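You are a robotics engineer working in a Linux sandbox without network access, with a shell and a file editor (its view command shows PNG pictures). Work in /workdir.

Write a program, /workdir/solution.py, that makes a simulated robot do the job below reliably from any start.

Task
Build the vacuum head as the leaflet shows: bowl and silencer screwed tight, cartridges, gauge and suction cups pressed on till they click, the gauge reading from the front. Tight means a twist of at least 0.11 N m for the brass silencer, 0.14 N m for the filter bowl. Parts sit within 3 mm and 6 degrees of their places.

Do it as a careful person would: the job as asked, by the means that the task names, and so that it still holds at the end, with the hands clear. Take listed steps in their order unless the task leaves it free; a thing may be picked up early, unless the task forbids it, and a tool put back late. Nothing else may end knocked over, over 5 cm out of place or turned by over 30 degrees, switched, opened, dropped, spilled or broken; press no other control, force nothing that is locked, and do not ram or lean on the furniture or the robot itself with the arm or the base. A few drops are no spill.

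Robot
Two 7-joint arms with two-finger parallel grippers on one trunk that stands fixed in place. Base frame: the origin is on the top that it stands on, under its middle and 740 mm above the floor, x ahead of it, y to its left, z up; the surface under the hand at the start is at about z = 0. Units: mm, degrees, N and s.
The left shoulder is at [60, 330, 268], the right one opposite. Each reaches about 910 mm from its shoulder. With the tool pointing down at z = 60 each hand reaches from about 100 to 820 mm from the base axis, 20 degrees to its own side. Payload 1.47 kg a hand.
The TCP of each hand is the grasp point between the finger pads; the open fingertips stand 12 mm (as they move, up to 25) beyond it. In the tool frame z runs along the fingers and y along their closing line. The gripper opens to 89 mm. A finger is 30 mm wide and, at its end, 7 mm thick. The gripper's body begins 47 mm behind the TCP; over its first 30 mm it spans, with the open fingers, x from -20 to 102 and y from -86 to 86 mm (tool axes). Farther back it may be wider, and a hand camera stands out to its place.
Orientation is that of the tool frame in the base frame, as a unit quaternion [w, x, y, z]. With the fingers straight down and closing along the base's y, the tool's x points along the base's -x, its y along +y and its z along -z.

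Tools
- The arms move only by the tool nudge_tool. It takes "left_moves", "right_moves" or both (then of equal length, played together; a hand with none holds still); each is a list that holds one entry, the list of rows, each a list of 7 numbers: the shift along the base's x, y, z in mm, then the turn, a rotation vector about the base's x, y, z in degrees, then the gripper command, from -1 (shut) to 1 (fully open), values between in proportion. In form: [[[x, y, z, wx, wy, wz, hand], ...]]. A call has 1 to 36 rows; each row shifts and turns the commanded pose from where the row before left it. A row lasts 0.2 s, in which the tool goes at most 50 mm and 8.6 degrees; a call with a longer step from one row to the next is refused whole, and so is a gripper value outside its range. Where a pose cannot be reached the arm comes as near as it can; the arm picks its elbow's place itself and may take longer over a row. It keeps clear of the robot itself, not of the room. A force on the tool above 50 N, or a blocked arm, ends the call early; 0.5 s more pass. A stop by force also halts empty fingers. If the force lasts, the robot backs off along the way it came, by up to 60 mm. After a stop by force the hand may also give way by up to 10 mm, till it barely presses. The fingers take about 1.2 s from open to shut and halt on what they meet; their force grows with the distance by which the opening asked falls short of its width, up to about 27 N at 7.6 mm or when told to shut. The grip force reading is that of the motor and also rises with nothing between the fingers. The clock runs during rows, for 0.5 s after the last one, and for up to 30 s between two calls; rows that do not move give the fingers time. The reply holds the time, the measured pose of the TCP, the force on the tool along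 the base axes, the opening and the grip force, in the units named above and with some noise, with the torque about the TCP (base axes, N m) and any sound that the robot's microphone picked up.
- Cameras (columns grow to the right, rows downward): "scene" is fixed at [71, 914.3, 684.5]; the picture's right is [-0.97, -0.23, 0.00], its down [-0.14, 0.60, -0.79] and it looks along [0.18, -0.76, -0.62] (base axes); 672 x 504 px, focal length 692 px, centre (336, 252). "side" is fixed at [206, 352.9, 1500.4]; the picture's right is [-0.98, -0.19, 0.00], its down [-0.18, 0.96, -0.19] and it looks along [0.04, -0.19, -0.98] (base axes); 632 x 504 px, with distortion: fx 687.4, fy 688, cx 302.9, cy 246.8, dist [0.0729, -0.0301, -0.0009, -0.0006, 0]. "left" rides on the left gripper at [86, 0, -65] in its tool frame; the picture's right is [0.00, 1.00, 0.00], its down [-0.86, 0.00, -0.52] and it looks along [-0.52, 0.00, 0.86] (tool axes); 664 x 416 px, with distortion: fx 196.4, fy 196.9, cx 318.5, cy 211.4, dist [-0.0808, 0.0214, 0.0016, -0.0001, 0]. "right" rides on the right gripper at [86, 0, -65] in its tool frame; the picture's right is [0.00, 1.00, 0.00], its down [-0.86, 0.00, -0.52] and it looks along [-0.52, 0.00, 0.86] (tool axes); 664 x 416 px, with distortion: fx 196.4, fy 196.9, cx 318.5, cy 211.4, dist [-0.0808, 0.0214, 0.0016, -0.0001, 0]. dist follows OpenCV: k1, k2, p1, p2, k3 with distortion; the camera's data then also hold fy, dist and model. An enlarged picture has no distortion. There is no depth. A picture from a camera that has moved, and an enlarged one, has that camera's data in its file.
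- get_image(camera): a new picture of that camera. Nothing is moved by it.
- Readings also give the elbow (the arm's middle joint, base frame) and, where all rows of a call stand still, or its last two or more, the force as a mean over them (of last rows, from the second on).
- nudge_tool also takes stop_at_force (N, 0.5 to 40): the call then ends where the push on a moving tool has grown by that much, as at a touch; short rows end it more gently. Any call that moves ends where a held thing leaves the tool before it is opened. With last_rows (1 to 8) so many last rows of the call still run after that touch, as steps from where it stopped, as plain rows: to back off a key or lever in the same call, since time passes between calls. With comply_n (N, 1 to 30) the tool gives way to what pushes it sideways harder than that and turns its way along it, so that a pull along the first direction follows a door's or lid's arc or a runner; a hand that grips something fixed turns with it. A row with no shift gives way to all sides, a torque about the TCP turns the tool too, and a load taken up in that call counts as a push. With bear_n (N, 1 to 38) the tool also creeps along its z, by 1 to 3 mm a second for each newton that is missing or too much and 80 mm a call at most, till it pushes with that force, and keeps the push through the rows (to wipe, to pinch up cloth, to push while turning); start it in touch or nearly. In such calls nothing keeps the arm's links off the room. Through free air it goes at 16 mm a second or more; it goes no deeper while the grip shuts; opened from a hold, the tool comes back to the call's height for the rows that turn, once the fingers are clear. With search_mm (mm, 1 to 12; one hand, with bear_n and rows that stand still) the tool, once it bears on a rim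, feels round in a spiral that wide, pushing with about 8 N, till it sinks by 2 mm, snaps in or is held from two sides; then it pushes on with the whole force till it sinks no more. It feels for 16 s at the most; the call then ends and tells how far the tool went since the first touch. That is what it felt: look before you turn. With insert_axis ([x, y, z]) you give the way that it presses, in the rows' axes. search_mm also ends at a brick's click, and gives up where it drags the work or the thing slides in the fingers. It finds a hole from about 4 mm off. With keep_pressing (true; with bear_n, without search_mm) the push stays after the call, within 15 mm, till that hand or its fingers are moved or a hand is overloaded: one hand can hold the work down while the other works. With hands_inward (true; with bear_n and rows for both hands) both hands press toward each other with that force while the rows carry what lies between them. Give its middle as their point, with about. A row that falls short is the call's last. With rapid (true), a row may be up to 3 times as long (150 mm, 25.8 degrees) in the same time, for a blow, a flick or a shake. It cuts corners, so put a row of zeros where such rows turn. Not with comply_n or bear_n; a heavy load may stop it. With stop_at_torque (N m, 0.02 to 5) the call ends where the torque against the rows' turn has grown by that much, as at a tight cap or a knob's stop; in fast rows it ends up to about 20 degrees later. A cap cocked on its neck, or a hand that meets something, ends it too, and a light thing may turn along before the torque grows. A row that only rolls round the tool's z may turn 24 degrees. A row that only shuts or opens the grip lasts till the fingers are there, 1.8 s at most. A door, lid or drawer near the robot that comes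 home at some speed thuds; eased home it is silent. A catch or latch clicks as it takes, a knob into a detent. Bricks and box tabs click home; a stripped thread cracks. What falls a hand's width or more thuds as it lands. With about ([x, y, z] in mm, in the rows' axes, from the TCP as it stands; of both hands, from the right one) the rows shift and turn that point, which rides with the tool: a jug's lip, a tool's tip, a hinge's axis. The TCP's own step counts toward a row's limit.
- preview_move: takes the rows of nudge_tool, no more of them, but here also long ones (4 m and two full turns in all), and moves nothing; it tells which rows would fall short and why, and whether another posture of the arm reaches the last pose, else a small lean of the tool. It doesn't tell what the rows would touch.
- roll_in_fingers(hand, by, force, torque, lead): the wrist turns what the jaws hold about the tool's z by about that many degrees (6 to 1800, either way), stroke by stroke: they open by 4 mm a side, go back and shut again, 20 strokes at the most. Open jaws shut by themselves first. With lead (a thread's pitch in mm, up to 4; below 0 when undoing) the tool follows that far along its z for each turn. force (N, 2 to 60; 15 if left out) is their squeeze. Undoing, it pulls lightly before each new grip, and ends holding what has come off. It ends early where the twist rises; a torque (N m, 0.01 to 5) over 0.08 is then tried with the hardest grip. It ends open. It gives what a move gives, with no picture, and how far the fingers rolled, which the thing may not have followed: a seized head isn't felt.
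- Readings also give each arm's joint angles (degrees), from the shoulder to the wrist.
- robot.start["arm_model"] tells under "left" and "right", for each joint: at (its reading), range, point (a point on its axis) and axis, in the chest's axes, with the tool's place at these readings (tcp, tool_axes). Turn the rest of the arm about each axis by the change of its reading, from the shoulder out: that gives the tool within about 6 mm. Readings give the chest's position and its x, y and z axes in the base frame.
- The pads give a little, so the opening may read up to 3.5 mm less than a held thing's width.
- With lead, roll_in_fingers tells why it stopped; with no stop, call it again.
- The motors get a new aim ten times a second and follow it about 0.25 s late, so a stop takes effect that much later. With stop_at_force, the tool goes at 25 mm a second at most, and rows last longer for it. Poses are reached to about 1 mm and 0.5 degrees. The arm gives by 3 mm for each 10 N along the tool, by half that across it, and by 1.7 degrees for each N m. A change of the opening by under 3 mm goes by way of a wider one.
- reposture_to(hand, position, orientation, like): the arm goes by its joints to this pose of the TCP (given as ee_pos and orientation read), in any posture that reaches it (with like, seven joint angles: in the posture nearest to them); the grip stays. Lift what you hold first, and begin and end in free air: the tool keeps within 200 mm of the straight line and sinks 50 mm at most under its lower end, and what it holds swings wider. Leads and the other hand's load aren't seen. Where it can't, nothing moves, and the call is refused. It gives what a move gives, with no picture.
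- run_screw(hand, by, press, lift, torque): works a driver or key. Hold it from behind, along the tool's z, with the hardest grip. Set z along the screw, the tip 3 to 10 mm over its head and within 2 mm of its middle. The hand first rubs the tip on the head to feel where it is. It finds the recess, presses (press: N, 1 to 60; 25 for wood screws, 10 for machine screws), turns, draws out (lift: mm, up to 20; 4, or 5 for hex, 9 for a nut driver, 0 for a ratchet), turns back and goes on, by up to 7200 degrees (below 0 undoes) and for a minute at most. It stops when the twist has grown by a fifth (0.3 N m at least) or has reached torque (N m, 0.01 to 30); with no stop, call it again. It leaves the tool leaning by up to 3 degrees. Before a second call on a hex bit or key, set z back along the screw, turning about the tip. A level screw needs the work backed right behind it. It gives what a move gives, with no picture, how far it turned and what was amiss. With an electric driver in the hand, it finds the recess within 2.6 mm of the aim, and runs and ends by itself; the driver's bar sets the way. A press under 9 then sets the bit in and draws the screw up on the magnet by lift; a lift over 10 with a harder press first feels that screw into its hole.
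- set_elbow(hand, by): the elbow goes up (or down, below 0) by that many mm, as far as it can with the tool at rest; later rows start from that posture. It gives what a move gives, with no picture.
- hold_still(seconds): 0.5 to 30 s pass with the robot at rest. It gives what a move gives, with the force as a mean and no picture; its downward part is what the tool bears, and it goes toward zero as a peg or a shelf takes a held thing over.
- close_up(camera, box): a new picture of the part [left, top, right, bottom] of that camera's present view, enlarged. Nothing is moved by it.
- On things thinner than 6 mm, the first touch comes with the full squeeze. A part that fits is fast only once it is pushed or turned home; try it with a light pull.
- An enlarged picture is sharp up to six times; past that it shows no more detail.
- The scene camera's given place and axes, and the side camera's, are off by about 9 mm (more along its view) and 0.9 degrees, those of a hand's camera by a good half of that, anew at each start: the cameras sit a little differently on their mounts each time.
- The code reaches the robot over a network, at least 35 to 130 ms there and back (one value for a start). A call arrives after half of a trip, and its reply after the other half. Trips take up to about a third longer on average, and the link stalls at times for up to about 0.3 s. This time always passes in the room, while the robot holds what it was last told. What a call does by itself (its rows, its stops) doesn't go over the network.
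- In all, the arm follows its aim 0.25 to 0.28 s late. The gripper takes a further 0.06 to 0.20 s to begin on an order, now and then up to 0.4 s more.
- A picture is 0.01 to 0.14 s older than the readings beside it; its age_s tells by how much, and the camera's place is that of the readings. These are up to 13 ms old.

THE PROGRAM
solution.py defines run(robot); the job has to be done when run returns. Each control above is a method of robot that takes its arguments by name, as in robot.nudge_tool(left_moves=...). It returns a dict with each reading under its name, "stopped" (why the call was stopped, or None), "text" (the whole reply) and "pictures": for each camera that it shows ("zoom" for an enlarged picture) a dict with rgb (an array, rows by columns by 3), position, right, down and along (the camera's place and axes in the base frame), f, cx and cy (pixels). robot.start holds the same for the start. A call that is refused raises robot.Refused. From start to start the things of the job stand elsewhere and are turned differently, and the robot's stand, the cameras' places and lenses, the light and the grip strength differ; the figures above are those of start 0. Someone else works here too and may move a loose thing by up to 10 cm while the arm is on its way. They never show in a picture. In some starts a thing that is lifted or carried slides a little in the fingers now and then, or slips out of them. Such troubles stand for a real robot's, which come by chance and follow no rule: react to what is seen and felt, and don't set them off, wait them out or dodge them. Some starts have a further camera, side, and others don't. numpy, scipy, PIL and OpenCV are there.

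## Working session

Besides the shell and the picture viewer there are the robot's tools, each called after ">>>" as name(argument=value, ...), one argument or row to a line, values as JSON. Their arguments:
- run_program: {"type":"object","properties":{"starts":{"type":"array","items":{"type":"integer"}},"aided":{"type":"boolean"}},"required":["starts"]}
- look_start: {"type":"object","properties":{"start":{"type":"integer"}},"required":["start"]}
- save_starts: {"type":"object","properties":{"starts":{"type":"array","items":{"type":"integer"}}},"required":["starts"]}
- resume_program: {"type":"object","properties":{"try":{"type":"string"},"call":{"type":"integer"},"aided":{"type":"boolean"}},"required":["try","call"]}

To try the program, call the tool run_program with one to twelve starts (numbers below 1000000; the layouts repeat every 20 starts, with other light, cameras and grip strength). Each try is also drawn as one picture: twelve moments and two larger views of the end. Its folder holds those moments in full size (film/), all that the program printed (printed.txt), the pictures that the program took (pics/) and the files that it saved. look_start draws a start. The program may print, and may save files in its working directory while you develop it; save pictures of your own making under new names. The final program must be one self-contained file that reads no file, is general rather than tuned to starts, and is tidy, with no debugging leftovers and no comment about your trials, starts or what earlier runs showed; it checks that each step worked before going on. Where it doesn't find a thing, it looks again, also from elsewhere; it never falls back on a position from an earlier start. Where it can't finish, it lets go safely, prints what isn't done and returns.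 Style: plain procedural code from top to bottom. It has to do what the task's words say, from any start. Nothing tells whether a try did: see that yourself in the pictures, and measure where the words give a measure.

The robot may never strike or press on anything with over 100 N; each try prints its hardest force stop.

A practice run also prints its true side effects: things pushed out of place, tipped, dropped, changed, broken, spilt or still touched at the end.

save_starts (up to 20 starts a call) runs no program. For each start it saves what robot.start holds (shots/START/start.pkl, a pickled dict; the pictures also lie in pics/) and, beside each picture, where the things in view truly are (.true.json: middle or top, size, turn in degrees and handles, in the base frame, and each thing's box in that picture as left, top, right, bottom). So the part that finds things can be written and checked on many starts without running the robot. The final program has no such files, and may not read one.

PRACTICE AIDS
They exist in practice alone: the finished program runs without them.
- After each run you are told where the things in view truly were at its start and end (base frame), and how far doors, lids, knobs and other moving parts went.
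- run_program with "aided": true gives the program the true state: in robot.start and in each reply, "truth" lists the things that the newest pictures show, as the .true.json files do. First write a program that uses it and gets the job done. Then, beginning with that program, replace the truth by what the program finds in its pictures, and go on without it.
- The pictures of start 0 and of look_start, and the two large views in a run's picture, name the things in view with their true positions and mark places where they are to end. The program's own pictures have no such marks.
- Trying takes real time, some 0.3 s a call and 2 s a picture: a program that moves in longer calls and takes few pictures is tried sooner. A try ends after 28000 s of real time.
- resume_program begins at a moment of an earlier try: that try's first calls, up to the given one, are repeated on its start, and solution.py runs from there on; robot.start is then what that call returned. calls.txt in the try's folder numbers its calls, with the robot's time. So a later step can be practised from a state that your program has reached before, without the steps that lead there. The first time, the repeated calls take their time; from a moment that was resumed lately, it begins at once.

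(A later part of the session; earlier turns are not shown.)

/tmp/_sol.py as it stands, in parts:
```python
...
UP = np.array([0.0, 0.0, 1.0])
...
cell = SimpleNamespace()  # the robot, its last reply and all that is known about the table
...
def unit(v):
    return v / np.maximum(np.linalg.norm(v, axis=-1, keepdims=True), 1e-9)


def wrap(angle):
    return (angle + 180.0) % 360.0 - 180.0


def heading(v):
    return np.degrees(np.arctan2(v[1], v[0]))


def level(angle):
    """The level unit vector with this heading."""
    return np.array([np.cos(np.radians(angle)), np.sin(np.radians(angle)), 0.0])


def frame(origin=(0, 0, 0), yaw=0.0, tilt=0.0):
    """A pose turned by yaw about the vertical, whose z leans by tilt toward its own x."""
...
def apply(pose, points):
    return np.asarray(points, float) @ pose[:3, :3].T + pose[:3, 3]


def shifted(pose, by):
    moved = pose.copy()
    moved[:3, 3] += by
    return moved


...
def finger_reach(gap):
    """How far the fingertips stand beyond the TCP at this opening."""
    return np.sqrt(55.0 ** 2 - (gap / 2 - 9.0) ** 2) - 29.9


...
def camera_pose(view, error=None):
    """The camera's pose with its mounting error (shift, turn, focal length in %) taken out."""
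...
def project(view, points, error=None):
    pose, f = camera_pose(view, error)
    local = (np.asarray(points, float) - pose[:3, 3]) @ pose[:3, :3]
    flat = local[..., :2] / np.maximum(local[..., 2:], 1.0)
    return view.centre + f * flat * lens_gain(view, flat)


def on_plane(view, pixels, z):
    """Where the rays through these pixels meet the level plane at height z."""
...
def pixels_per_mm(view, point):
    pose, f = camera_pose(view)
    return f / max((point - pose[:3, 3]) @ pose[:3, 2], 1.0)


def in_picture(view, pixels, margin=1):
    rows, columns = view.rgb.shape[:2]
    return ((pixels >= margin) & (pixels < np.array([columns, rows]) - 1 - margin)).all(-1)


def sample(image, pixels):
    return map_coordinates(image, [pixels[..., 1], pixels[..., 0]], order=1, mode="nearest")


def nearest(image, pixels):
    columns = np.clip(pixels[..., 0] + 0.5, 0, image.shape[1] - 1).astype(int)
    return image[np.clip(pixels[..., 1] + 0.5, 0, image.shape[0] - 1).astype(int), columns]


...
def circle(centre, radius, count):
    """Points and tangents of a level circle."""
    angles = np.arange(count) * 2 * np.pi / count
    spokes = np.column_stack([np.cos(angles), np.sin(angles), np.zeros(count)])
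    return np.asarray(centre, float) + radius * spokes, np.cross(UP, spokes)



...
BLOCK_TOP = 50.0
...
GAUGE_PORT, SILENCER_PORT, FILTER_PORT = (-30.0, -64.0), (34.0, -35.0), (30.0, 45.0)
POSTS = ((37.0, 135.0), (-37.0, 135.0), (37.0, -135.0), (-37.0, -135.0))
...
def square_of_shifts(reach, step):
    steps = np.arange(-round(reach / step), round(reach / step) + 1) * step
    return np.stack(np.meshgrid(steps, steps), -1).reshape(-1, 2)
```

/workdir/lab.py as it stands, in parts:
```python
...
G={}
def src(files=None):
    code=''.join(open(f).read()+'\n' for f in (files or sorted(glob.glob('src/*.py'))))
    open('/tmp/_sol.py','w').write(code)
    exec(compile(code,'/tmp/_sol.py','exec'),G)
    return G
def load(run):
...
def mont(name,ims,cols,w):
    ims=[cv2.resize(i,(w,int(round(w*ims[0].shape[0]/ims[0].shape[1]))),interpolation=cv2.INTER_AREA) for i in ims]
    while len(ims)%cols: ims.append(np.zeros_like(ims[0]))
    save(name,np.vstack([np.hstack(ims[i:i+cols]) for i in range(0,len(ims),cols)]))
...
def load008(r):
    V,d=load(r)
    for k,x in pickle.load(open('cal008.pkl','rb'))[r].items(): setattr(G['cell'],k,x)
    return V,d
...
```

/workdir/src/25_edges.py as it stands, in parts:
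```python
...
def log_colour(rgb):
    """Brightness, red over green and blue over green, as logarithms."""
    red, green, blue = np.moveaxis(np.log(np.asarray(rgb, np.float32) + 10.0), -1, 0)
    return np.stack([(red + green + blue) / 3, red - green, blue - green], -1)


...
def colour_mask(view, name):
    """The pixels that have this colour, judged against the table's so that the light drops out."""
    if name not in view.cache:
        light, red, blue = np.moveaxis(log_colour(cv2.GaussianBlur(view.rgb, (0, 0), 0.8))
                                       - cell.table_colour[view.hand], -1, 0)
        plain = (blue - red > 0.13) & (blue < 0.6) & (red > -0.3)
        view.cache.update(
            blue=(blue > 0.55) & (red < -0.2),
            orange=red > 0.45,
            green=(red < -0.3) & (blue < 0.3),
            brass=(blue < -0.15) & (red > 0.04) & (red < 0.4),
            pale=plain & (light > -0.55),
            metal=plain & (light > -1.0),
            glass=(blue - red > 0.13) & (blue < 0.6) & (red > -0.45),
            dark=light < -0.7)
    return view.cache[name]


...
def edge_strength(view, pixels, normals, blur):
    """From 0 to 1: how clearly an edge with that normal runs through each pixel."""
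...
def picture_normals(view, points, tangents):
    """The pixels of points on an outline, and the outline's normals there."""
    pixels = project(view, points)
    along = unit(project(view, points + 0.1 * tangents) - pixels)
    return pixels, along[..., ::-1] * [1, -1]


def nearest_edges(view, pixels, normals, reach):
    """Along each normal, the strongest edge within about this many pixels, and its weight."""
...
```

View /tmp/a.png

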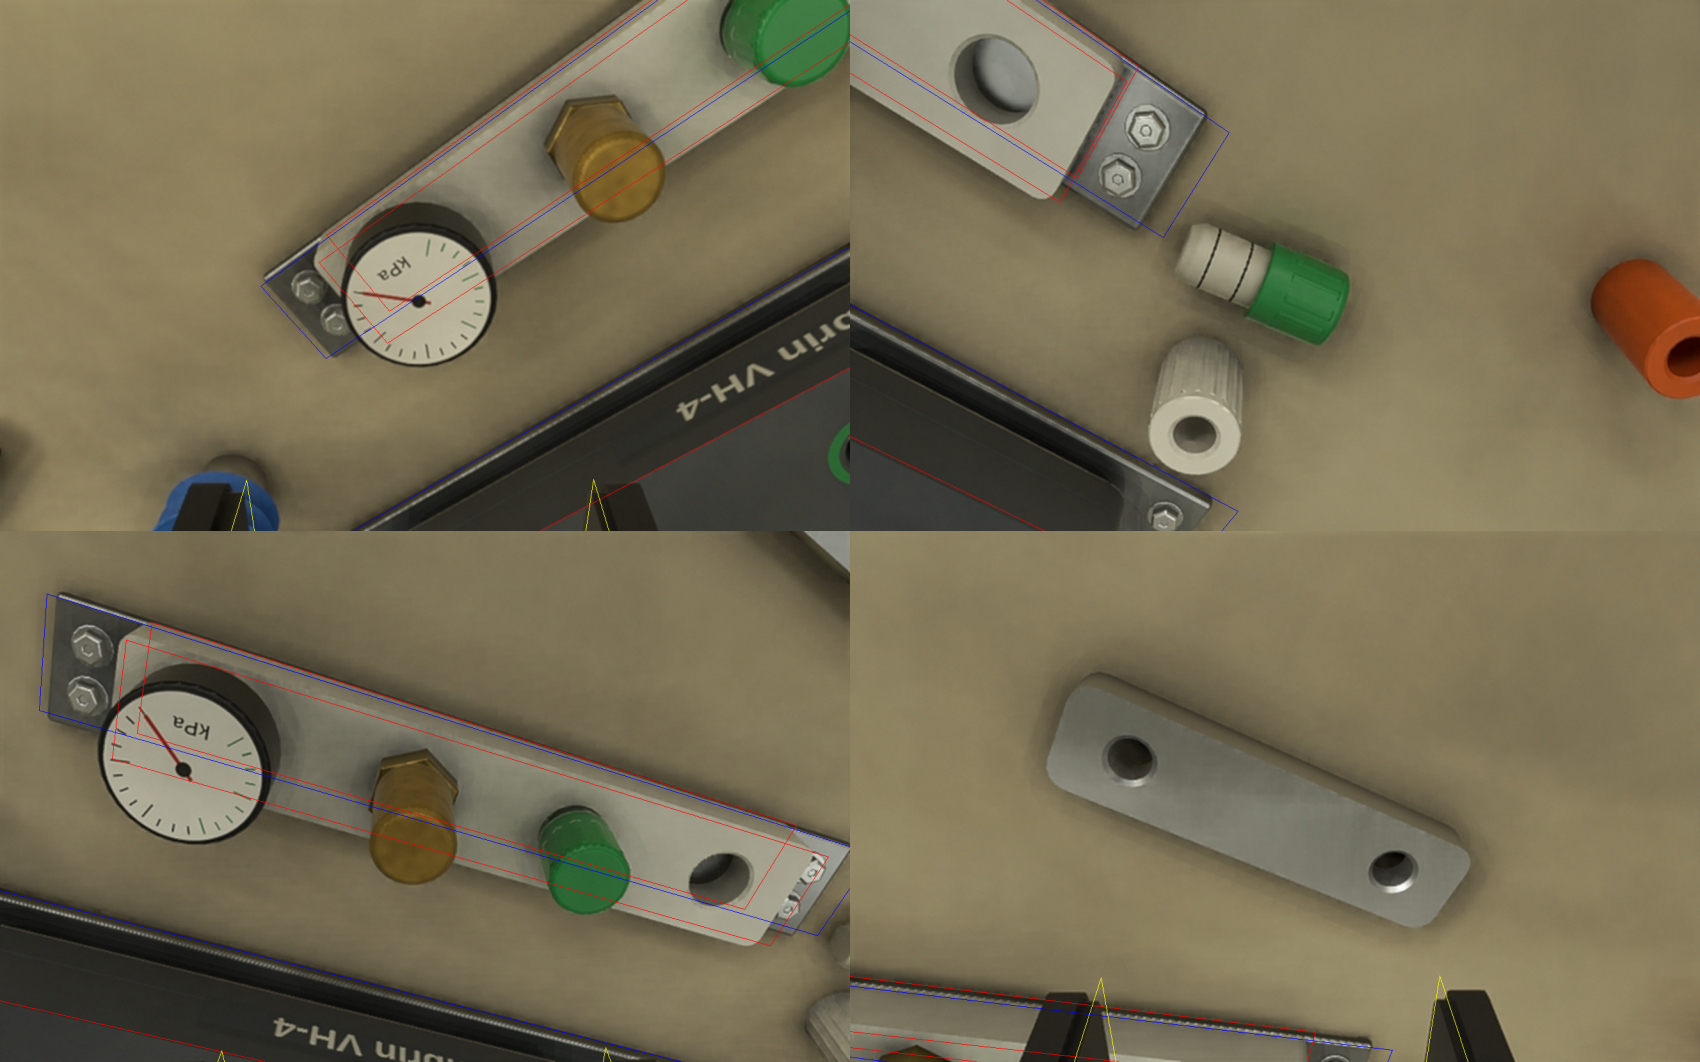

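```bash
cd /workdir && rm -f /tmp/a.png; cat > /tmp/t.py <<'EOF'
from lab import *
g=src(); cell=g['cell']; globals().update({k:g[k] for k in 'frame apply circle project on_plane camera_pose'.split()})
V,d=load008('008_start11'); B=np.array([418,-50,0]); k=664/900
A=np.array([112.7,-168,0]); Bc=np.array([180,242.3,0]); u=(Bc-A)/np.linalg.norm(Bc-A); n=np.array([u[1],-u[0],0]); print(np.linalg.norm(Bc-A))
def P(i,x,y,z=0): return on_plane(V[i],np.array([x,y])*k,z)-B
def Y(i,x,y,O):
    c=camera_pose(V[i])[0][:3,3]-B; p=P(i,x,y); q=c+(p-c)*((O-c)@u)/((p-c)@u); return (q-O)@n,q[2]
print(Y(3,0,126,A),Y(11,899,346,Bc),Y(4,90,561,A))
for p in (P(4,130,430),P(12,778,526)): print((p-A)@n,(p-A)@u)
L=frame(B+(A+Bc)/2,g['heading'](n))
ims=[]
for h in ('left','right'):
    v=g['view_of'](h,d['start']['pictures'][h]); im=cv2.resize(v.rgb,None,fx=2,fy=2,interpolation=cv2.INTER_CUBIC)
    for s in np.arange(0,341,20):
        for y in (-208,208):
            q=project(v,apply(L,[s*np.sin(np.radians(35)),y,s*np.cos(np.radians(35))]))*2+.5; cv2.circle(im,tuple(q.round().astype(int)),2 if s%100 else 5,(255,0,0),-1)
    ims.append(im)
mont('/tmp/a.png',ims,2,900)
EOF
python3 - < /tmp/t.py
```

```text
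415.7828519792513
(np.float64(62.84718379838871), np.float64(160.18930760930147)) (np.float64(110.29997290197073), np.float64(102.56036548329052)) (np.float64(107.80099546097365), np.float64(188.38493436533912))
193.2397391130377 3.002652263960123
186.67512224329622 420.3988188140104
```

View /tmp/a.png

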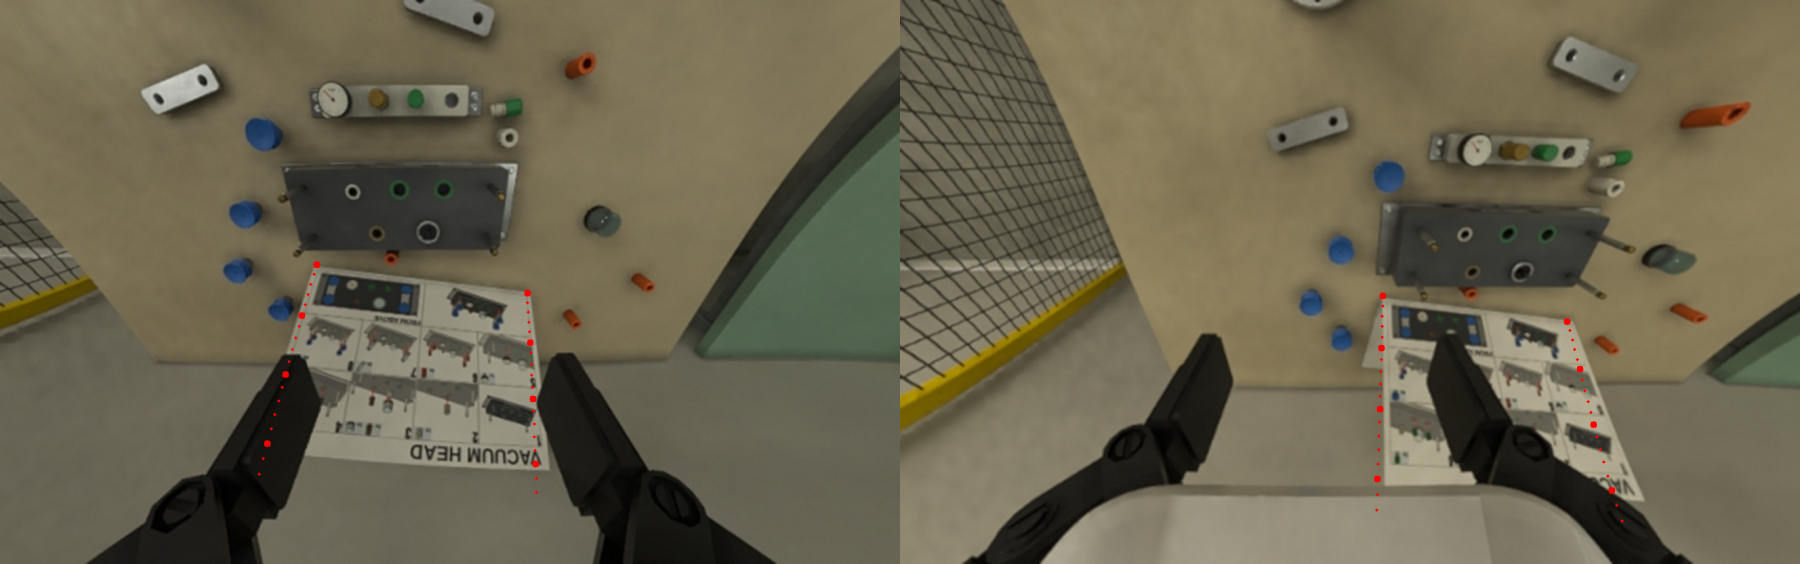

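```bash
cd /workdir && rm -f /tmp/a.png; cat > /tmp/t.py <<'EOF'
from lab import *
g=src(); cell=g['cell']; globals().update({k:g[k] for k in 'frame apply circle project on_plane camera_pose'.split()})
ims=[]
def draw(im,pr):
    for z in (0,40): cv2.polylines(im,[pr(circle([0,0,z],55,40)[0]).round().astype(np.int32)],True,(255,0,0),1)
    for z in (100,125): cv2.polylines(im,[pr(np.array([[-60,-35,z],[85,-35,z],[85,35,z],[-60,35,z]])).round().astype(np.int32)],True,(255,255,0),1)
for r,i in (('008_start11',3),('008_start11',11),('008_start14',7),('008_start25',11)):
    V,d=load008(r); v=V[i]; c=project(v,np.array([30,0,70.])); k=3 if i!=7 else 1; w=300/k
    M=np.array([[k,0,-k*(c[0]-w)],[0,k,-k*(c[1]-w)]],float)
    im=cv2.warpAffine(np.clip(v.rgb*1.8,0,255).astype(np.uint8),M,(600,600),flags=cv2.INTER_CUBIC); draw(im,lambda P:project(v,P)*k+M[:,2]); ims.append(im)
for s in (10,12,13,6):
    p=pickle.load(open(f'shots/{s}/start.pkl','rb'))['pictures']['scene']
    def pr(P):
        d=P-np.array(p['position']); z=d@p['along']
        return np.stack([p['cx']+p['f']*(d@p['right'])/z,p['cy']+p['f']*(d@p['down'])/z],-1)
    c=pr(np.array([0,0,120.])); k=3; w=100; M=np.array([[k,0,-k*(c[0]-w)],[0,k,-k*(c[1]-w)]],float)
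    im=cv2.warpAffine(np.clip(p['rgb']*1.8,0,255).astype(np.uint8),M,(600,600),flags=cv2.INTER_CUBIC); draw(im,lambda P:pr(P)*k+M[:,2]); ims.append(im)
mont('/tmp/a.png',ims,4,400)
EOF
python3 - < /tmp/t.py
```

```text
(no output)
```

View /tmp/a.png

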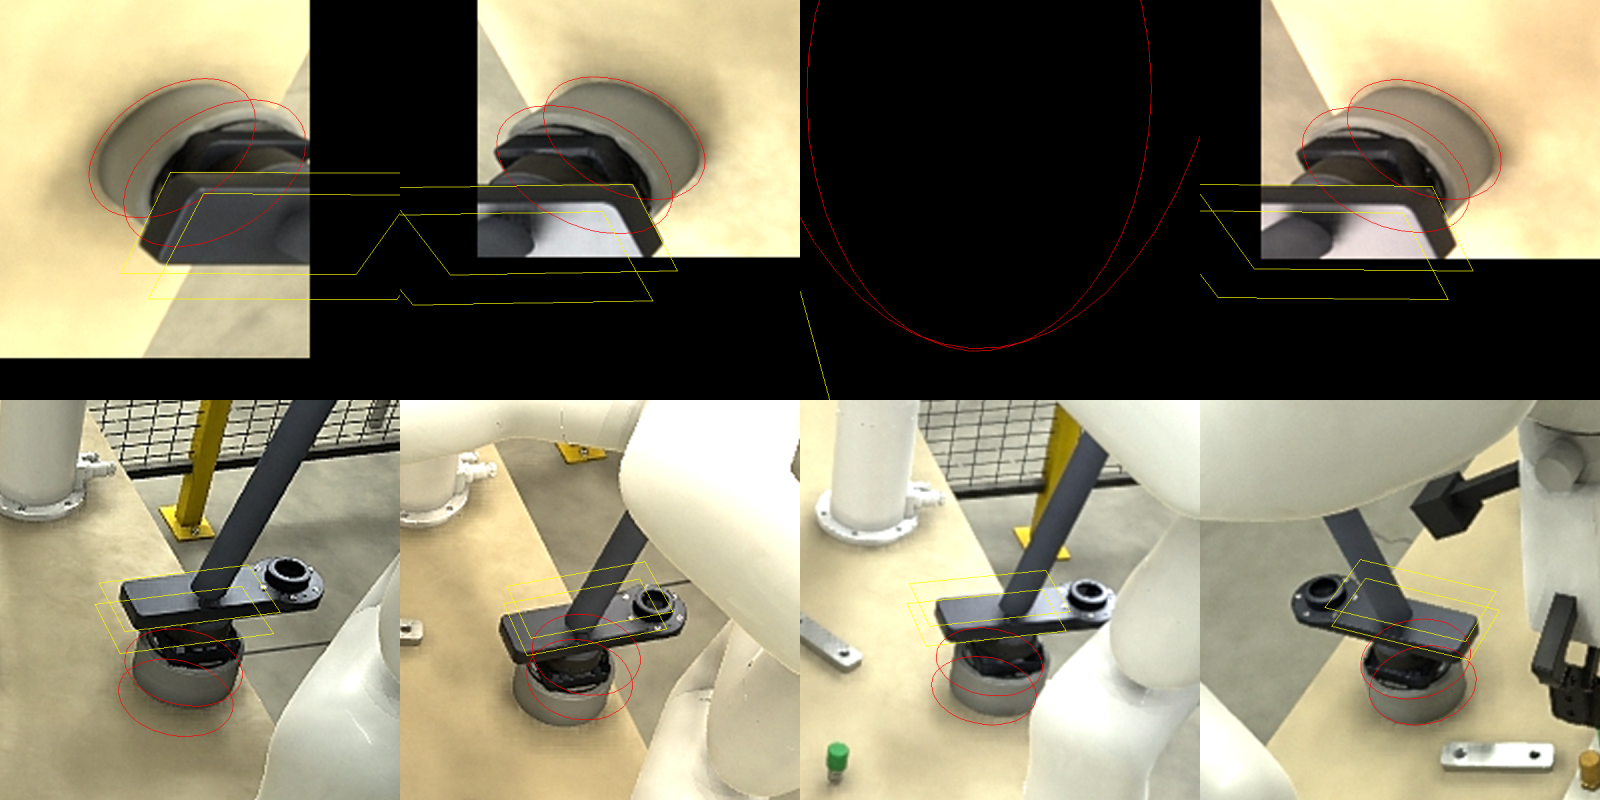

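```bash
cd /workdir
cat > src/35_parts.py <<'EOF'
# ---------------------------------------------------------------- the parts

def stretch(start, end, spacing=3.0):
    """Points and tangents of a straight edge."""
    start, end = np.asarray(start, float), np.asarray(end, float)
    count = int(np.ceil(np.linalg.norm(end - start) / spacing))
    points = start + np.outer((np.arange(count) + 0.5) / count, end - start)
    return points, np.tile(unit(end - start), (count, 1))


def joined(pieces):
    return [np.concatenate(column) for column in zip(*pieces)]


def round_kind(name, profile, tilts, **facts):
    """A turned part. Each corner of its profile is (radius, height, colour from there on)."""
    corners = np.array([corner[:2] for corner in profile], float)
    runs = np.diff(corners, axis=0)
    rims, skin = [], []
    for k, (radius, z, colour) in enumerate(profile):
        convex = k in (0, len(runs)) or runs[k - 1, 0] * runs[k, 1] > runs[k - 1, 1] * runs[k, 0]
        if radius > 0 and (convex or colour != profile[k - 1][2]):
            rims.append(circle([0, 0, z], radius, int(2 * radius) + 4))
        if colour:
            for r, _, height in stretch([radius, 0, z], np.insert(corners[k + 1], 1, 0), 7.0)[0]:
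                ring = circle([0, 0, height], r, int(r) + 2)[0]
                skin.append((ring, np.full(len(ring), colour, object)))
    walls = [(low, high) for low, high in zip(corners, corners[1:]) if high[1] - low[1] > 2.5]
    return SimpleNamespace(name=name, corners=corners, core=np.zeros(2), rims=joined(rims), skin=joined(skin),
                           walls=walls, tilts=tilts, height=corners[-1, 1], radius=corners[:, 0].max(), **facts)


def bar_kind(name, **facts):
    """A flat bar, 110 by 28 by 12 with round corners, with a hole for each post."""
    core, rims = np.array([50.0, 9.0]), []
    for z in (0.0, 12.0):
        points, tangents = circle([0, 0, z], 5.0, 12)
        rims.append((points + np.sign(points.round(3)) * [*core, 0], tangents))
        for side in (1, -1):
            rims += [stretch([-50, 14 * side, z], [50, 14 * side, z], 5.0),
                     stretch([55 * side, -9, z], [55 * side, 9, z]), circle([37 * side, 0, z], 6.3, 16)]
    top = np.array([[x, y, 12.0] for x in (-49, -24, -12, 0, 12, 24, 49) for y in (-10, -3, 3, 10)])
    return SimpleNamespace(name=name, corners=np.array([[5.0, 0.0], [5.0, 12.0]]), core=core, rims=joined(rims),
                           skin=[top, np.full(len(top), "metal", object)], walls=[], tilts=(0.0,),
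                           height=12.0, radius=5.0, **facts)


# tilts: the ways it can lie; hold: the height at which it is gripped; width: its width there.
ELEMENT = round_kind("filter element", [(5.7, 0, "pale"), (12, 0, "pale"), (12, 36, "pale"), (5.7, 36, None)],
                     (0.0, 90.0), key="plain", hold=28.0, width=24.0)
BOWL = round_kind("filter bowl", [(18, 0, "dark"), (22.5, 0, "dark"), (22.5, 12, "dark"), (20.3, 12, "plain"),
                                  (20.3, 41, "plain"), (18.5, 43, "plain"), (0, 43, None)],
                  (0.0, 94.0, 180.0), key="plain", hold=30.0, width=40.6)
SILENCER = round_kind("silencer", [(0, 0, "brass"), (6.4, 0, "brass"), (6.4, 10, "brass"), (12, 10, "brass"),
                                   (12, 18, "brass"), (10.5, 18, "brass"), (10.5, 48, "brass"), (0, 48, None)],
                      (0.0, 91.0, 180.0), key="brass", hold=33.0, width=21.0)
CARTRIDGE = round_kind("cartridge", [(0, 0, "pale"), (6.5, 0, "pale"), (8, 3, "pale"), (8, 21.5, "green"),
                                     (10.5, 21.5, "green"), (10.5, 43, "green"), (0, 43, None)],
                       (0.0, 90.0, 180.0), key="green", hold=35.0, width=21.0)
GAUGE = round_kind("gauge", [(0, 0, None), (4.9, 0, None), (4.9, 18, None), (8, 18, None), (8, 26, "dark"),
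                             (20, 26, "dark"), (20, 46, None), (18.7, 46, "pale"), (0, 46, None)],
                   (0.0, 90.0, 60.0, 180.0), key="plain", hold=37.0, width=40.0)
SLEEVE = round_kind("sleeve", [(5.7, 0, "orange"), (11, 0, "orange"), (11, 40, "orange"), (5.7, 40, None)],
                    (0.0, 90.0), key="orange", hold=30.0, width=22.0)
CUP = round_kind("suction cup", [(4.7, 0, "plain"), (12, 0, "plain"), (12, 14, "blue"), (12.5, 17, "blue"),
                                 (19.5, 21.5, "blue"), (12.5, 26.5, "blue"), (19.5, 31, "blue"),
                                 (12.5, 35.5, "blue"), (20.5, 42.5, "blue"), (0, 42.5, None)],
                 (0.0, 87.0, 71.0, 180.0), key="blue", hold=27.0, width=41.0)
BAR = bar_kind("tie bar", key="plain", hold=10.0, width=28.0)
KINDS = (CUP, SLEEVE, CARTRIDGE, SILENCER, GAUGE, BOWL, BAR, ELEMENT)


def tilt_of(pose):
    return np.degrees(np.arctan2(pose[:3, 2] @ level(yaw_of(pose)), pose[2, 2]))


def yaw_of(pose):
    return wrap(heading(pose[:3, 1]) - 90.0)


def middle_of(part):
    return apply(part.pose, UP * part.kind.height / 2)


def shaded(kind, points, eye):
    """Which of a part's own points its own body hides from the eye (all in its frame)."""
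    probes = points[:, None] + np.geomspace(1.0, 50.0, 16)[:, None] * unit(eye - points)[:, None]
    out = np.linalg.norm(np.maximum(np.abs(probes[..., :2]) - kind.core, 0.0), axis=-1)
    body = np.interp(probes[..., 2], kind.corners[:, 1], kind.corners[:, 0], left=-1.0, right=-1.0)
    return (out < body - 0.2).any(1)


def outline(kind, eye):
    """Points and tangents, in the part's frame, of the edges that an eye there sees."""
    pieces = [kind.rims]
    for (r0, z0), (r1, z1) in kind.walls:
        cos = (r0 + (r1 - r0) / (z1 - z0) * (eye[2] - z0)) / max(np.hypot(*eye[:2]), 1e-6)
        if abs(cos) < 1:
            for side in (1, -1):
                spoke = level(heading(eye) + side * np.degrees(np.arccos(cos)))
                pieces.append(stretch(r0 * spoke + z0 * UP, r1 * spoke + z1 * UP))
    points, tangents = joined(pieces)
    seen = ~shaded(kind, points, eye)
    return points[seen], tangents[seen]


EOF
cat > src/40_room.py <<'EOF'
# ---------------------------------------------------------------- what stands in the way

RACK_X, RACK_HOLES = -145.0, (78.0, 30.0, -18.0, -74.0)
LEAFLET_HALF_WIDTH, LEAFLET_SLOPE = 210.0, np.tan(np.radians(60.0))


def prism(pose, x, y, half_x, half_y, radius, top, slope=0.0):
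    """An upright box with rounded edges that stands on the table; its top may rise along x."""
    return [*apply(pose, [x, y, 0.0])[:2], *pose[:2, 0], half_x, half_y, radius, top, slope]


def prism_of(part):
    """An upright prism round a part."""
    kind, flat = part.kind, frame(middle_of(part) * [1, 1, 0], yaw_of(part.pose))
    points = apply(np.linalg.inv(flat) @ part.pose, kind.rims[0])
    if kind is BAR or abs(part.pose[2, 2]) > 0.98:
        return prism(flat, 0, 0, *kind.core, kind.radius, points[:, 2].max())
    return prism(flat, 0, 0, *np.abs(points[:, :2]).max(0), 0.0, points[:, 2].max())


def block_prism():
    return prism(cell.block, 0, 0, 62, 160, 0, BLOCK_TOP)


def rack_prism():
    return prism(cell.block, RACK_X, 0, 16, 100, 0, 22)


def furniture():
    """The leaflet, the wall behind it and the robot's own stand."""
    base = np.eye(4)
    things = [prism(cell.leaflet, 95, 0, 95, LEAFLET_HALF_WIDTH, 0, 95 * LEAFLET_SLOPE + 3, LEAFLET_SLOPE),
              prism(cell.block, 420, 0, 50, 900, 0, 900),
              prism(base, 0, 0, 0, 0, 53, 70), prism(base, 0, 0, 77, 29, 0, 124), prism(base, 0, 0, 0, 0, 22, 600)]
    for shoulder in cell.shoulder.values():
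        things += [prism(base, *shoulder[:2], 0, 0, 67, 14), prism(base, *shoulder[:2], 0, 0, 52, 330)]
    return things


def fixtures():
    """All that stays where it is: the furniture, the rack, the block and the parts fitted to it."""
    block = cell.block
    return (furniture() + [block_prism(), prism(block, 0, 0, 65, 186, 0, 6), rack_prism(),
                           prism(block, RACK_X, 0, 17, 123, 0, 6), prism(block, *FILTER_PORT, 0, 0, 18, 57),
                           prism(block, *FILTER_PORT, 0, 0, 6, 73)]
            + [prism(block, *post, 0, 0, 5, 120) for post in POSTS] + [prism_of(part) for part in cell.fitted])


def distances(prisms, points):
    """From each point to the nearest prism; below 0 inside one."""
    x, y, cos, sin, half_x, half_y, radius, top, slope = np.array(prisms, np.float32).T
    points = np.asarray(points, np.float32)
    dx, dy = points[..., :1] - x, points[..., 1:2] - y
    along = dx * cos + dy * sin
    out_x, out_y = np.abs(along) - half_x, np.abs(dy * cos - dx * sin) - half_y
    beside = np.hypot(np.maximum(out_x, 0), np.maximum(out_y, 0)) + np.minimum(np.maximum(out_x, out_y), 0) - radius
    above = (points[..., 2:] - top - slope * along) / np.hypot(1, slope)
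    return (np.hypot(np.maximum(beside, 0), np.maximum(above, 0)) + np.minimum(np.maximum(beside, above), 0)).min(-1)


def hand_boxes(gap):
    """The gripper as boxes in the tool frame, each as its lowest and highest corner."""
    tip, boxes = finger_reach(gap), []
    for side in (1, -1):
        for half_x, thick, front, back in ((15, 8, 0, 7), (15, 14, 7, 40), (15, 26, 38, 48), (10, 42, 48, 85)):
            boxes.append([[-half_x, side * gap / 2, tip - back], [half_x, side * (gap / 2 + thick), tip - front]])
    boxes += [[[-20, -52, -77], [20, 52, -47]], [[-32, -52, -150], [32, 52, -77]],
              [[-52, -18, -130], [-20, 18, -77]], [[30, -6, -125], [72, 6, -78]],
              [[70, -15, -92], [104, 15, -54]], [[-40, -40, -285], [40, 40, -150]]]
    return np.sort(np.array(boxes, float), axis=1)


def hand_points(gap):
    """Points along the edges of the gripper's boxes."""
    points = []
    for low, high in hand_boxes(gap):
        spacing = 6.0 if high[2] > -20 else 12.0 if high[2] > -100 else 25.0
        axes = [np.linspace(a, b, int(np.ceil((b - a) / spacing)) + 1) for a, b in zip(low, high)]
        grid = np.stack(np.meshgrid(*axes), -1).reshape(-1, 3)
        points.append(grid[((grid == low) | (grid == high)).sum(1) >= 2])
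    return np.concatenate(points)


def hidden(view, points, prisms):
    """Which points are out of the picture, or behind a prism or the hand's own fingers."""
    eye = camera_pose(view)[0][:3, 3]
    probes = points[:, None] + np.arange(3.0, 200.0, 7.0)[:, None] * unit(eye - points)[:, None]
    before_eye = np.arange(3.0, 200.0, 7.0) < np.linalg.norm(eye - points, axis=1)[:, None]
    behind = ((distances(prisms, probes) < -0.5) & before_eye).any(1)
    start, end = apply(np.linalg.inv(view.tool), eye), apply(np.linalg.inv(view.tool), points)
    crossings = (hand_boxes(view.gap + 1.0)[:9, :, None] - start) / (end - start + 1e-9)
    enters, leaves = crossings.min(1).max(-1), crossings.max(1).min(-1)
    fingers = ((enters < leaves) & (enters < 1.0) & (leaves > 0.0)).any(0)
    return behind | fingers | ~in_picture(view, project(view, points))


def paint(view, prisms, margin):
    """The pixels that these prisms cover."""
    mask = np.zeros(view.rgb.shape[:2], np.uint8)
    pose = camera_pose(view)[0]
    for x, y, cos, sin, half_x, half_y, radius, top, slope in prisms:
        ring = circle([0, 0, 0], radius + margin, 16)[0]
        ring = ring + np.sign(ring + 1e-6) * [half_x, half_y, 0]
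        ring = np.concatenate([ring + share * (np.roll(ring, 1, 0) - ring) for share in np.arange(8) / 8])
        points = np.concatenate([ring + np.outer(top + margin + slope * ring[:, 0], UP) * share
                                 for share in np.linspace(0, 1, 9)])
        points = apply(frame([x, y, 0], heading([cos, sin])), points)
        ahead = points[unit(points - pose[:3, 3]) @ pose[:3, 2] > 0.2]
        if len(ahead) > 2:
            cv2.fillConvexPoly(mask, cv2.convexHull(project(view, ahead).astype(np.int32)), 1)
    return mask > 0


def find_leaflet(views):
    """The middle of the leaflet's foot: where its outline has paper inside and table outside."""
    sides = [[[s / LEAFLET_SLOPE, side * (LEAFLET_HALF_WIDTH + out), s] for side in (1, -1)
              for s in np.arange(10.0, 130.0, 15.0)] for out in (-5.0, 5.0)]
    foot = [[[x, y, z] for y in np.arange(-195.0, 200.0, 30.0)] for x, z in ((3.0, 5.0), (-6.0, 0.0))]
    inside, outside = np.array(foot[0] + sides[0]), np.array(foot[1] + sides[1])

    def best_of(centre, shifts, yaws):
        shifts, best = np.column_stack([shifts, np.zeros(len(shifts))]), (-1.0, None)
        for yaw in yaws:
            votes = np.zeros(len(shifts))
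            for view in views:
                paper = colour_mask(view, "pale")
                pixels = [project(view, apply(frame(centre, yaw), edge) + shifts[:, None]) for edge in (inside, outside)]
                votes += (nearest(paper, pixels[0]) & ~nearest(paper, pixels[1]) & in_picture(view, pixels[0])).sum(1)
            best = max(best, (votes.max(), frame(centre + shifts[votes.argmax()], yaw)), key=lambda found: found[0])
        return best[1]

    rough = best_of(apply(cell.block, [170, 0, 0]), square_of_shifts(110.0, 5.0), np.arange(-24.0, 25.0, 2.0))
    return best_of(rough[:3, 3], square_of_shifts(8.0, 1.0), yaw_of(rough) + np.arange(-2.0, 2.1, 0.5))


EOF
cat > src/45_finding.py <<'EOF'
# ---------------------------------------------------------------- finding parts in a picture

SURE, LIKELY = 0.5, 0.3  # how well a part has to match a picture


def floor_at(spot):
    return BLOCK_TOP if distances([block_prism()], spot * [1, 1, 0]) < 0 else 0.0


def at_rest(kind, spot, yaw=0.0, tilt=0.0, floor=None):
    """A part's pose as it rests with its middle over the spot."""
    pose = frame(yaw=yaw, tilt=tilt)
    if floor is None:
        racked = tilt == 0 and distances([rack_prism()], spot * [1, 1, 0]) < -8
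        floor = (10.0 if kind is SILENCER else 4.0) if racked else floor_at(spot)
    pose[:2, 3] = spot[:2] - pose[:2, 2] * kind.height / 2
    pose[2, 3] = floor - (kind.rims[0] @ pose[2, :3]).min()
    return pose


def eye_in(view, pose):
    return apply(np.linalg.inv(pose), camera_pose(view)[0][:3, 3])


def seen_outline(view, kind, pose, prisms=None):
    """The part's edge points in its own frame, with their pixels and normals, and the share in sight."""
    points, tangents = outline(kind, eye_in(view, pose))
    open_to_view = np.ones(len(points), bool) if prisms is None else ~hidden(view, apply(pose, points), prisms)
    points, tangents = points[open_to_view], tangents[open_to_view]
    return (points, *picture_normals(view, apply(pose, points), tangents @ pose[:3, :3].T), open_to_view.mean())


def colour_match(view, kind, pose, shifts, prisms=None):
    """For each shift in the picture, the share of the part's surface that has the right colour."""
    points, colours = kind.skin
    seen = ~shaded(kind, points, eye_in(view, pose))
    if prisms is not None:
        seen[seen] = ~hidden(view, apply(pose, points[seen]), prisms)
    pixels, colours = project(view, apply(pose, points[seen])), colours[seen]
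    right = sum(nearest(colour_mask(view, colour), pixels[colours == colour] + shifts[:, None]).sum(1)
                for colour in set(colours))
    return right / np.full(len(shifts), max(len(pixels), 1))


def blur_for(view, pose, mm):
    return max(float(round(mm * pixels_per_mm(view, pose[:3, 3]))), 1.0)


def likeness(view, kind, pose, prisms):
    """From 0 to 1: how well the picture shows such a part at this pose."""
    _, pixels, normals, in_sight = seen_outline(view, kind, pose, prisms)
    if in_sight < 0.25:
        return 0.0
    edges = edge_strength(view, pixels, normals, blur_for(view, pose, 0.4)).mean()
    return edges * colour_match(view, kind, pose, np.zeros((1, 2)), prisms)[0] * min(in_sight / 0.7, 1.0)


def fit_outline(view, kind, pose_of, spread, prisms, reaches=(3.0, 1.5, 1.0)):
    """The pose, out of the family pose_of(values), whose outline lies on the picture's edges."""
    values = np.zeros(len(spread))
    for reach in reaches:
        points, pixels, normals, _ = seen_outline(view, kind, pose_of(values), prisms)
        if len(points) < 12:
            break
        scale = pixels_per_mm(view, pose_of(values)[:3, 3])
        edges, weight = nearest_edges(view, pixels, normals, max(reach * scale, 1.5))

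        def misfit(trial):
            apart = ((project(view, apply(pose_of(trial), points)) - edges) * normals).sum(1) / scale
            return np.r_[apart * weight, trial / spread]

        values = least_squares(misfit, values, loss="soft_l1", f_scale=0.3, max_nfev=12).x
    return pose_of(values)


def refined(view, kind, pose, prisms):
    """The resting part near this pose that fits the picture best."""
    spot, yaw, tilt = apply(pose, UP * kind.height / 2), yaw_of(pose), round(tilt_of(pose))
    floor = at_rest(kind, spot, yaw, tilt)[2, 3] - at_rest(kind, spot, yaw, tilt, 0.0)[2, 3]
    pose = fit_outline(view, kind, lambda v: at_rest(kind, spot + [v[0], v[1], 0], yaw + v[2], tilt, floor),
                       [50.0, 50.0, 100.0], prisms)
    return SimpleNamespace(kind=kind, pose=pose, score=likeness(view, kind, pose, prisms), dial=0.0)


def rough_match(view, kind, seed, yaw, tilt, floor):
    """The best place near the seed pixel for a part that lies this way, and how well it fits."""
    spot = on_plane(view, seed, floor + (0.7 * kind.height if tilt == 0 else kind.radius))
    pose = at_rest(kind, spot, yaw, tilt, floor)
    scale = pixels_per_mm(view, spot)
    shifts = square_of_shifts((26.0 if kind is BAR else 16.0) * scale, 1.6 * scale)
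    colour = colour_match(view, kind, pose, shifts)
    some = np.argsort(-colour)[:120]
    _, pixels, normals, _ = seen_outline(view, kind, pose)
    match = colour[some] * edge_strength(view, pixels + shifts[some, None], normals, blur_for(view, pose, 1.0)).mean(1)
    moved = on_plane(view, project(view, spot) + shifts[some[match.argmax()]], spot[2])
    return match.max(), shifted(pose, moved - spot)


def can_be_there(part):
    """Whether the part is clear of the fixtures and on the table."""
    body = part.kind.rims[0]
    if abs(part.pose[2, 3] - 7.0) < 4.0 and part.pose[2, 2] > 0.99:
        holes = apply(cell.block, [[RACK_X, y, 0.0] for y in RACK_HOLES])
        return np.linalg.norm((holes - part.pose[:3, 3])[:, :2], axis=1).min() < 8.0
    lowest, middle = apply(part.pose, body)[:, 2].min(), middle_of(part)
    return (abs(lowest - floor_at(middle)) < 1.0 and middle[0] > 0.0
            and distances(fixtures(), apply(part.pose, body) + 3.0 * UP).min() > -4.0)


def part_at(view, seed, kinds, prisms):
    """The part of these kinds that best explains the picture at the seed pixel, if any does."""
    floors = [z for z in (0.0, BLOCK_TOP) if floor_at(on_plane(view, seed, z + 20.0)) == z]
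    best = None
    for ways in (slice(0, 1), slice(1, None)):
        for kind, tilt, floor in [(k, t, z) for k in kinds for t in k.tilts[ways] for z in floors]:
            yaws = np.arange(0, 180, 5) if kind is BAR else np.arange(0, 360, 15) if tilt % 180 else [0]
            if (tilt, floor) == (0.0, 0.0) or not best or best.score < SURE:
                fit, pose = max((rough_match(view, kind, seed, yaw, tilt, floor) for yaw in yaws), key=lambda m: m[0])
                part = refined(view, kind, pose, prisms) if fit > LIKELY / 2 else None
                if part and tilt:
                    part.score -= 0.05
                if part and part.score > (best.score if best else LIKELY) and can_be_there(part):
                    best = part
    return best


def dial_heading(view, pose):
    """Where the gauge's red needle points, about the gauge's own axis."""
    spokes = np.array([circle(UP * GAUGE.height, radius, 360)[0] for radius in np.arange(5.0, 14.0)])
    colours = log_colour(view.rgb)
    pixels = project(view, apply(pose, spokes))
    redness = sample(colours[..., 1], pixels) - 0.2 * sample(colours[..., 0], pixels)
    return float(gaussian_filter1d(redness.mean(0), 2.0, mode="wrap").argmax())


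def parts_in(view, kinds):
    """All loose parts of these kinds that the picture shows."""
    prisms, found = fixtures(), []
    ignored = paint(view, furniture() + [prism_of(part) for part in cell.fitted], 2.0)
    fittings = paint(view, [rack_prism(), prism(cell.block, RACK_X, 0, 17, 123, 0, 5),
                            prism(cell.block, 0, 0, 65, 186, 0, 5)], 2.0)
    block = paint(view, [block_prism()], 2.0)
    scale = pixels_per_mm(view, on_plane(view, np.array(view.rgb.shape[1::-1]) / 2, 20.0))
    for key in dict.fromkeys(kind.key for kind in kinds):
        mask = colour_mask(view, key) & ~ignored
        seeds = []
        if key == "plain":
            mask &= np.where(block, colour_mask(view, "bright"), ~fittings)
            mask &= ~paint(view, [prism_of(part) for part in found], 0.0)
            seeds.append(project(view, apply(cell.block, [RACK_X, RACK_HOLES[3], 36.0])))
        amount = cv2.GaussianBlur(mask.astype(np.float32), (0, 0), 6.0 * scale, borderType=cv2.BORDER_CONSTANT)
        peaks = (amount > 0.3) & (amount >= cv2.dilate(amount, np.ones((int(20 * scale) | 1,) * 2)))
        seeds += list(cv2.connectedComponentsWithStats(peaks.astype(np.uint8))[3][1:])
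        for seed in seeds:
            spot = on_plane(view, seed, 20.0)
            known = found and distances([prism_of(part) for part in found], spot * [1, 1, 0]) < 0
            if not known and spot[0] > 0 and abs(spot[1]) < 900 and not hidden(view, (spot + 35 * UP)[None], furniture())[0]:
                part = part_at(view, seed, [kind for kind in kinds if kind.key == key], prisms)
                if part:
                    found.append(part)
    for part in found:
        if part.kind is GAUGE:
            part.dial = dial_heading(view, part.pose)
    return distinct(found)


def distinct(parts):
    """Of parts that would take up the same room, the best seen."""
    kept = []
    for part in sorted(parts, key=lambda part: -part.score):
        if not kept or distances([prism_of(other) for other in kept], middle_of(part) * [1, 1, 0]) > 4.0:
            kept.append(part)
    return kept


EOF
python3 - <<'EOF'
s=open('/workdir/src/25_edges.py').read()
a=s.index('        plain = '); b=s.index('    return view.cache[name]')
s=s[:a]+'''        plain = (blue - red > 0.13) & (blue < 0.6) & (red > -0.35)
        view.cache.update(
            blue=(blue > 0.55) & (red < -0.2),
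            orange=red > 0.45,
            green=(red < -0.35) & (blue < 0.3),
            brass=(blue < -0.15) & (red > 0.04) & (red < 0.4),
            plain=plain,
            metal=plain & (light > -1.0),
            pale=plain & (light > -0.5),
            bright=plain & (light > -0.2),
            dark=light < -0.7)
'''+s[b:]
open('/workdir/src/25_edges.py','w').write(s)
EOF
cat >> lab.py <<'EOF'
NAMES={'filter element':'ELEMENT','orange buffer sleeve':'SLEEVE','filter bowl':'BOWL','blue suction cup':'CUP','tie bar':'BAR','ejector cartridge':'CARTRIDGE','vacuum gauge':'GAUGE','brass silencer':'SILENCER'}
def overlay(v,parts,k=2,text=True):
    im=cv2.resize(v.rgb,None,fx=k,fy=k,interpolation=cv2.INTER_CUBIC)
    for p in parts:
        _,px,_,_=G['seen_outline'](v,p.kind,p.pose,G['fixtures']())
        for q in px*k+(k-1)/2: cv2.circle(im,tuple(q.round().astype(int)),1,(255,255,0),-1)
        q=G['project'](v,G['middle_of'](p))*k
        if text: cv2.putText(im,f'{p.kind.name.split()[-1]} {p.score:.2f}',(int(q[0])+20,int(q[1])-20),0,.4*k,(255,0,0),k)
    return im
def versus(p,truth):
    T=[t for t in truth if G[NAMES[t['name']]] is p.kind]
    if not T: return np.array([99.,99,99]),None
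    t=min(T,key=lambda t:np.linalg.norm(G['middle_of'](p)-t['centre']))
    return G['middle_of'](p)-t['centre'],t
EOF
cat > /tmp/t.py <<'EOF'
from lab import *
import time
g=src(); cell=g['cell']; globals().update({k:x for k,x in g.items() if k[0]!='_'})
ims=[]
for r in ('008_start11','008_start14','008_start25','008_start42'):
    V,d=load008(r); cell.block=cell.block['right']; cell.fitted=[]; t=time.time()
    cell.leaflet=find_leaflet([v for v in V if v.tag in('survey',)]); print(r,'leaflet',cell.leaflet[:2,3]-cell.block[:2,3],yaw_of(cell.leaflet),round(time.time()-t,1))
    for v in V:
        if v.tag=='survey' or v.tag[:3]=='pre':
            t=time.time(); P=parts_in(v,KINDS); o=[]
            for p in P:
                e,tr=versus(p,d['start']['truth']); n=np.linalg.norm(e[:2])
                o.append(f"{p.kind.name.split()[-1][:3]} {p.score:.2f} {n:.1f}"+(f" t{tilt_of(p.pose):.0f}" if abs(tilt_of(p.pose))>1 else '')+('!!' if n>4 else '')+(f" d{wrap(p.dial+yaw_of(p.pose)):.0f}" if p.kind is GAUGE else ''))
            print(v.index,v.tag[-6:],f'{time.time()-t:.1f}s',', '.join(o))
EOF
python3 - < /tmp/t.py
```

```text
008_start11 leaflet [145.    41.23] -8.0 0.6
3 survey 2.6s cup 0.78 0.9, cup 0.72 0.8, bar 0.61 1.5, cup 0.47 0.7, gau 0.45 1.5 d-132, car 0.34 2.5
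4 survey 0.5s bar 0.70 1.9, cup 0.65 2.1, cup 0.65 0.9, cup 0.55 2.0, cup 0.51 0.8
6 on cup 0.1s cup 0.58 0.2
7  gauge 1.1s gau 0.49 0.6 d-135
11 survey 1.0s bar 0.69 2.2, sle 0.53 2.7, bow 0.46 3.0, sle 0.40 2.5, car 0.30 2.2
12 survey 1.1s sle 0.46 1.1, sle 0.44 0.7, bow 0.39 1.1, sle 0.37 1.8
14 tridge 0.6s 
15 sleeve 0.1s sle 0.50 1.5
16 r bowl 0.4s bow 0.42 1.5
17 lement 0.7s 
18 ie bar 0.5s bar 0.51 0.8
19 lencer 1.1s gau 0.45 1.2 d-137, car 0.41 1.3
008_start14 leaflet [138.    11.38] -4.0 0.5
3 survey 1.7s cup 0.76 1.5, cup 0.74 1.3, bar 0.71 0.7, gau 0.57 0.8 d-130, bar 0.56 0.2, car 0.37 0.8
4 survey 0.2s cup 0.80 0.6, cup 0.76 0.6, cup 0.70 0.6, cup 0.64 0.6, bar 0.63 0.7
6 on cup 0.1s cup 0.58 0.4, cup 0.51 1.1
7 ie bar 0.1s bar 0.56 0.1
8  gauge 1.0s gau 0.51 0.5 d-136
12 survey 1.0s bar 0.67 0.6, bow 0.43 1.4, sle 0.40 1.3, sle 0.36 1.5, sle 0.36 0.5, car 0.33 0.4
13 survey 0.6s sle 0.45 1.0, sle 0.41 0.6, sle 0.38 0.3, bow 0.36 1.2
15 tridge 0.4s 
16 sleeve 0.1s sle 0.49 0.4
17 r bowl 0.4s bow 0.40 1.0
18 ie bar 0.4s bar 0.57 0.6
19 lencer 1.0s gau 0.45 0.7 d-137, car 0.41 1.5
008_start25 leaflet [161.99 -12.22] -4.0 0.6
3 survey 1.7s cup 0.79 2.2, cup 0.63 3.1, gau 0.54 2.3 d91, car 0.39 3.4, car 0.36 2.9, sle 0.33 1.7
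4 survey 0.6s cup 0.80 1.4, bar 0.75 3.1, cup 0.68 0.8, cup 0.63 0.8, cup 0.61 0.2, gau 0.48 3.1 d94
6 on cup 0.1s cup 0.59 1.0
7  gauge 0.3s bar 0.66 1.3, gau 0.51 0.5 d94
11 survey 1.5s bar 0.65 0.5, bow 0.45 0.3, sle 0.41 0.9, sle 0.39 0.6, car 0.37 1.1, sle 0.36 0.6, sle 0.36 0.4
12 survey 2.7s bar 0.58 0.6, bow 0.40 0.6, sle 0.36 0.6
14 r bowl 0.5s bow 0.40 0.5
15 sleeve 0.1s sle 0.51 0.2
16 ie bar 0.5s bar 0.60 0.5, sle 0.49 0.7
17 tridge 0.3s car 0.45 0.8, car 0.40 1.0
18 lement 0.3s 
19 lencer 0.6s car 0.41 0.1, car 0.36 0.2
008_start42 leaflet [169.99  20.67] -2.0 0.3
3 survey 2.6s cup 0.73 2.1, bar 0.72 1.2, cup 0.66 2.6, gau 0.48 1.5 d-130, sle 0.40 2.0, sle 0.33 1.7, car 0.30 2.3
4 survey 0.1s cup 0.76 1.8, cup 0.67 0.5, cup 0.61 2.1, cup 0.60 1.6
6 on cup 0.1s cup 0.61 0.3
```

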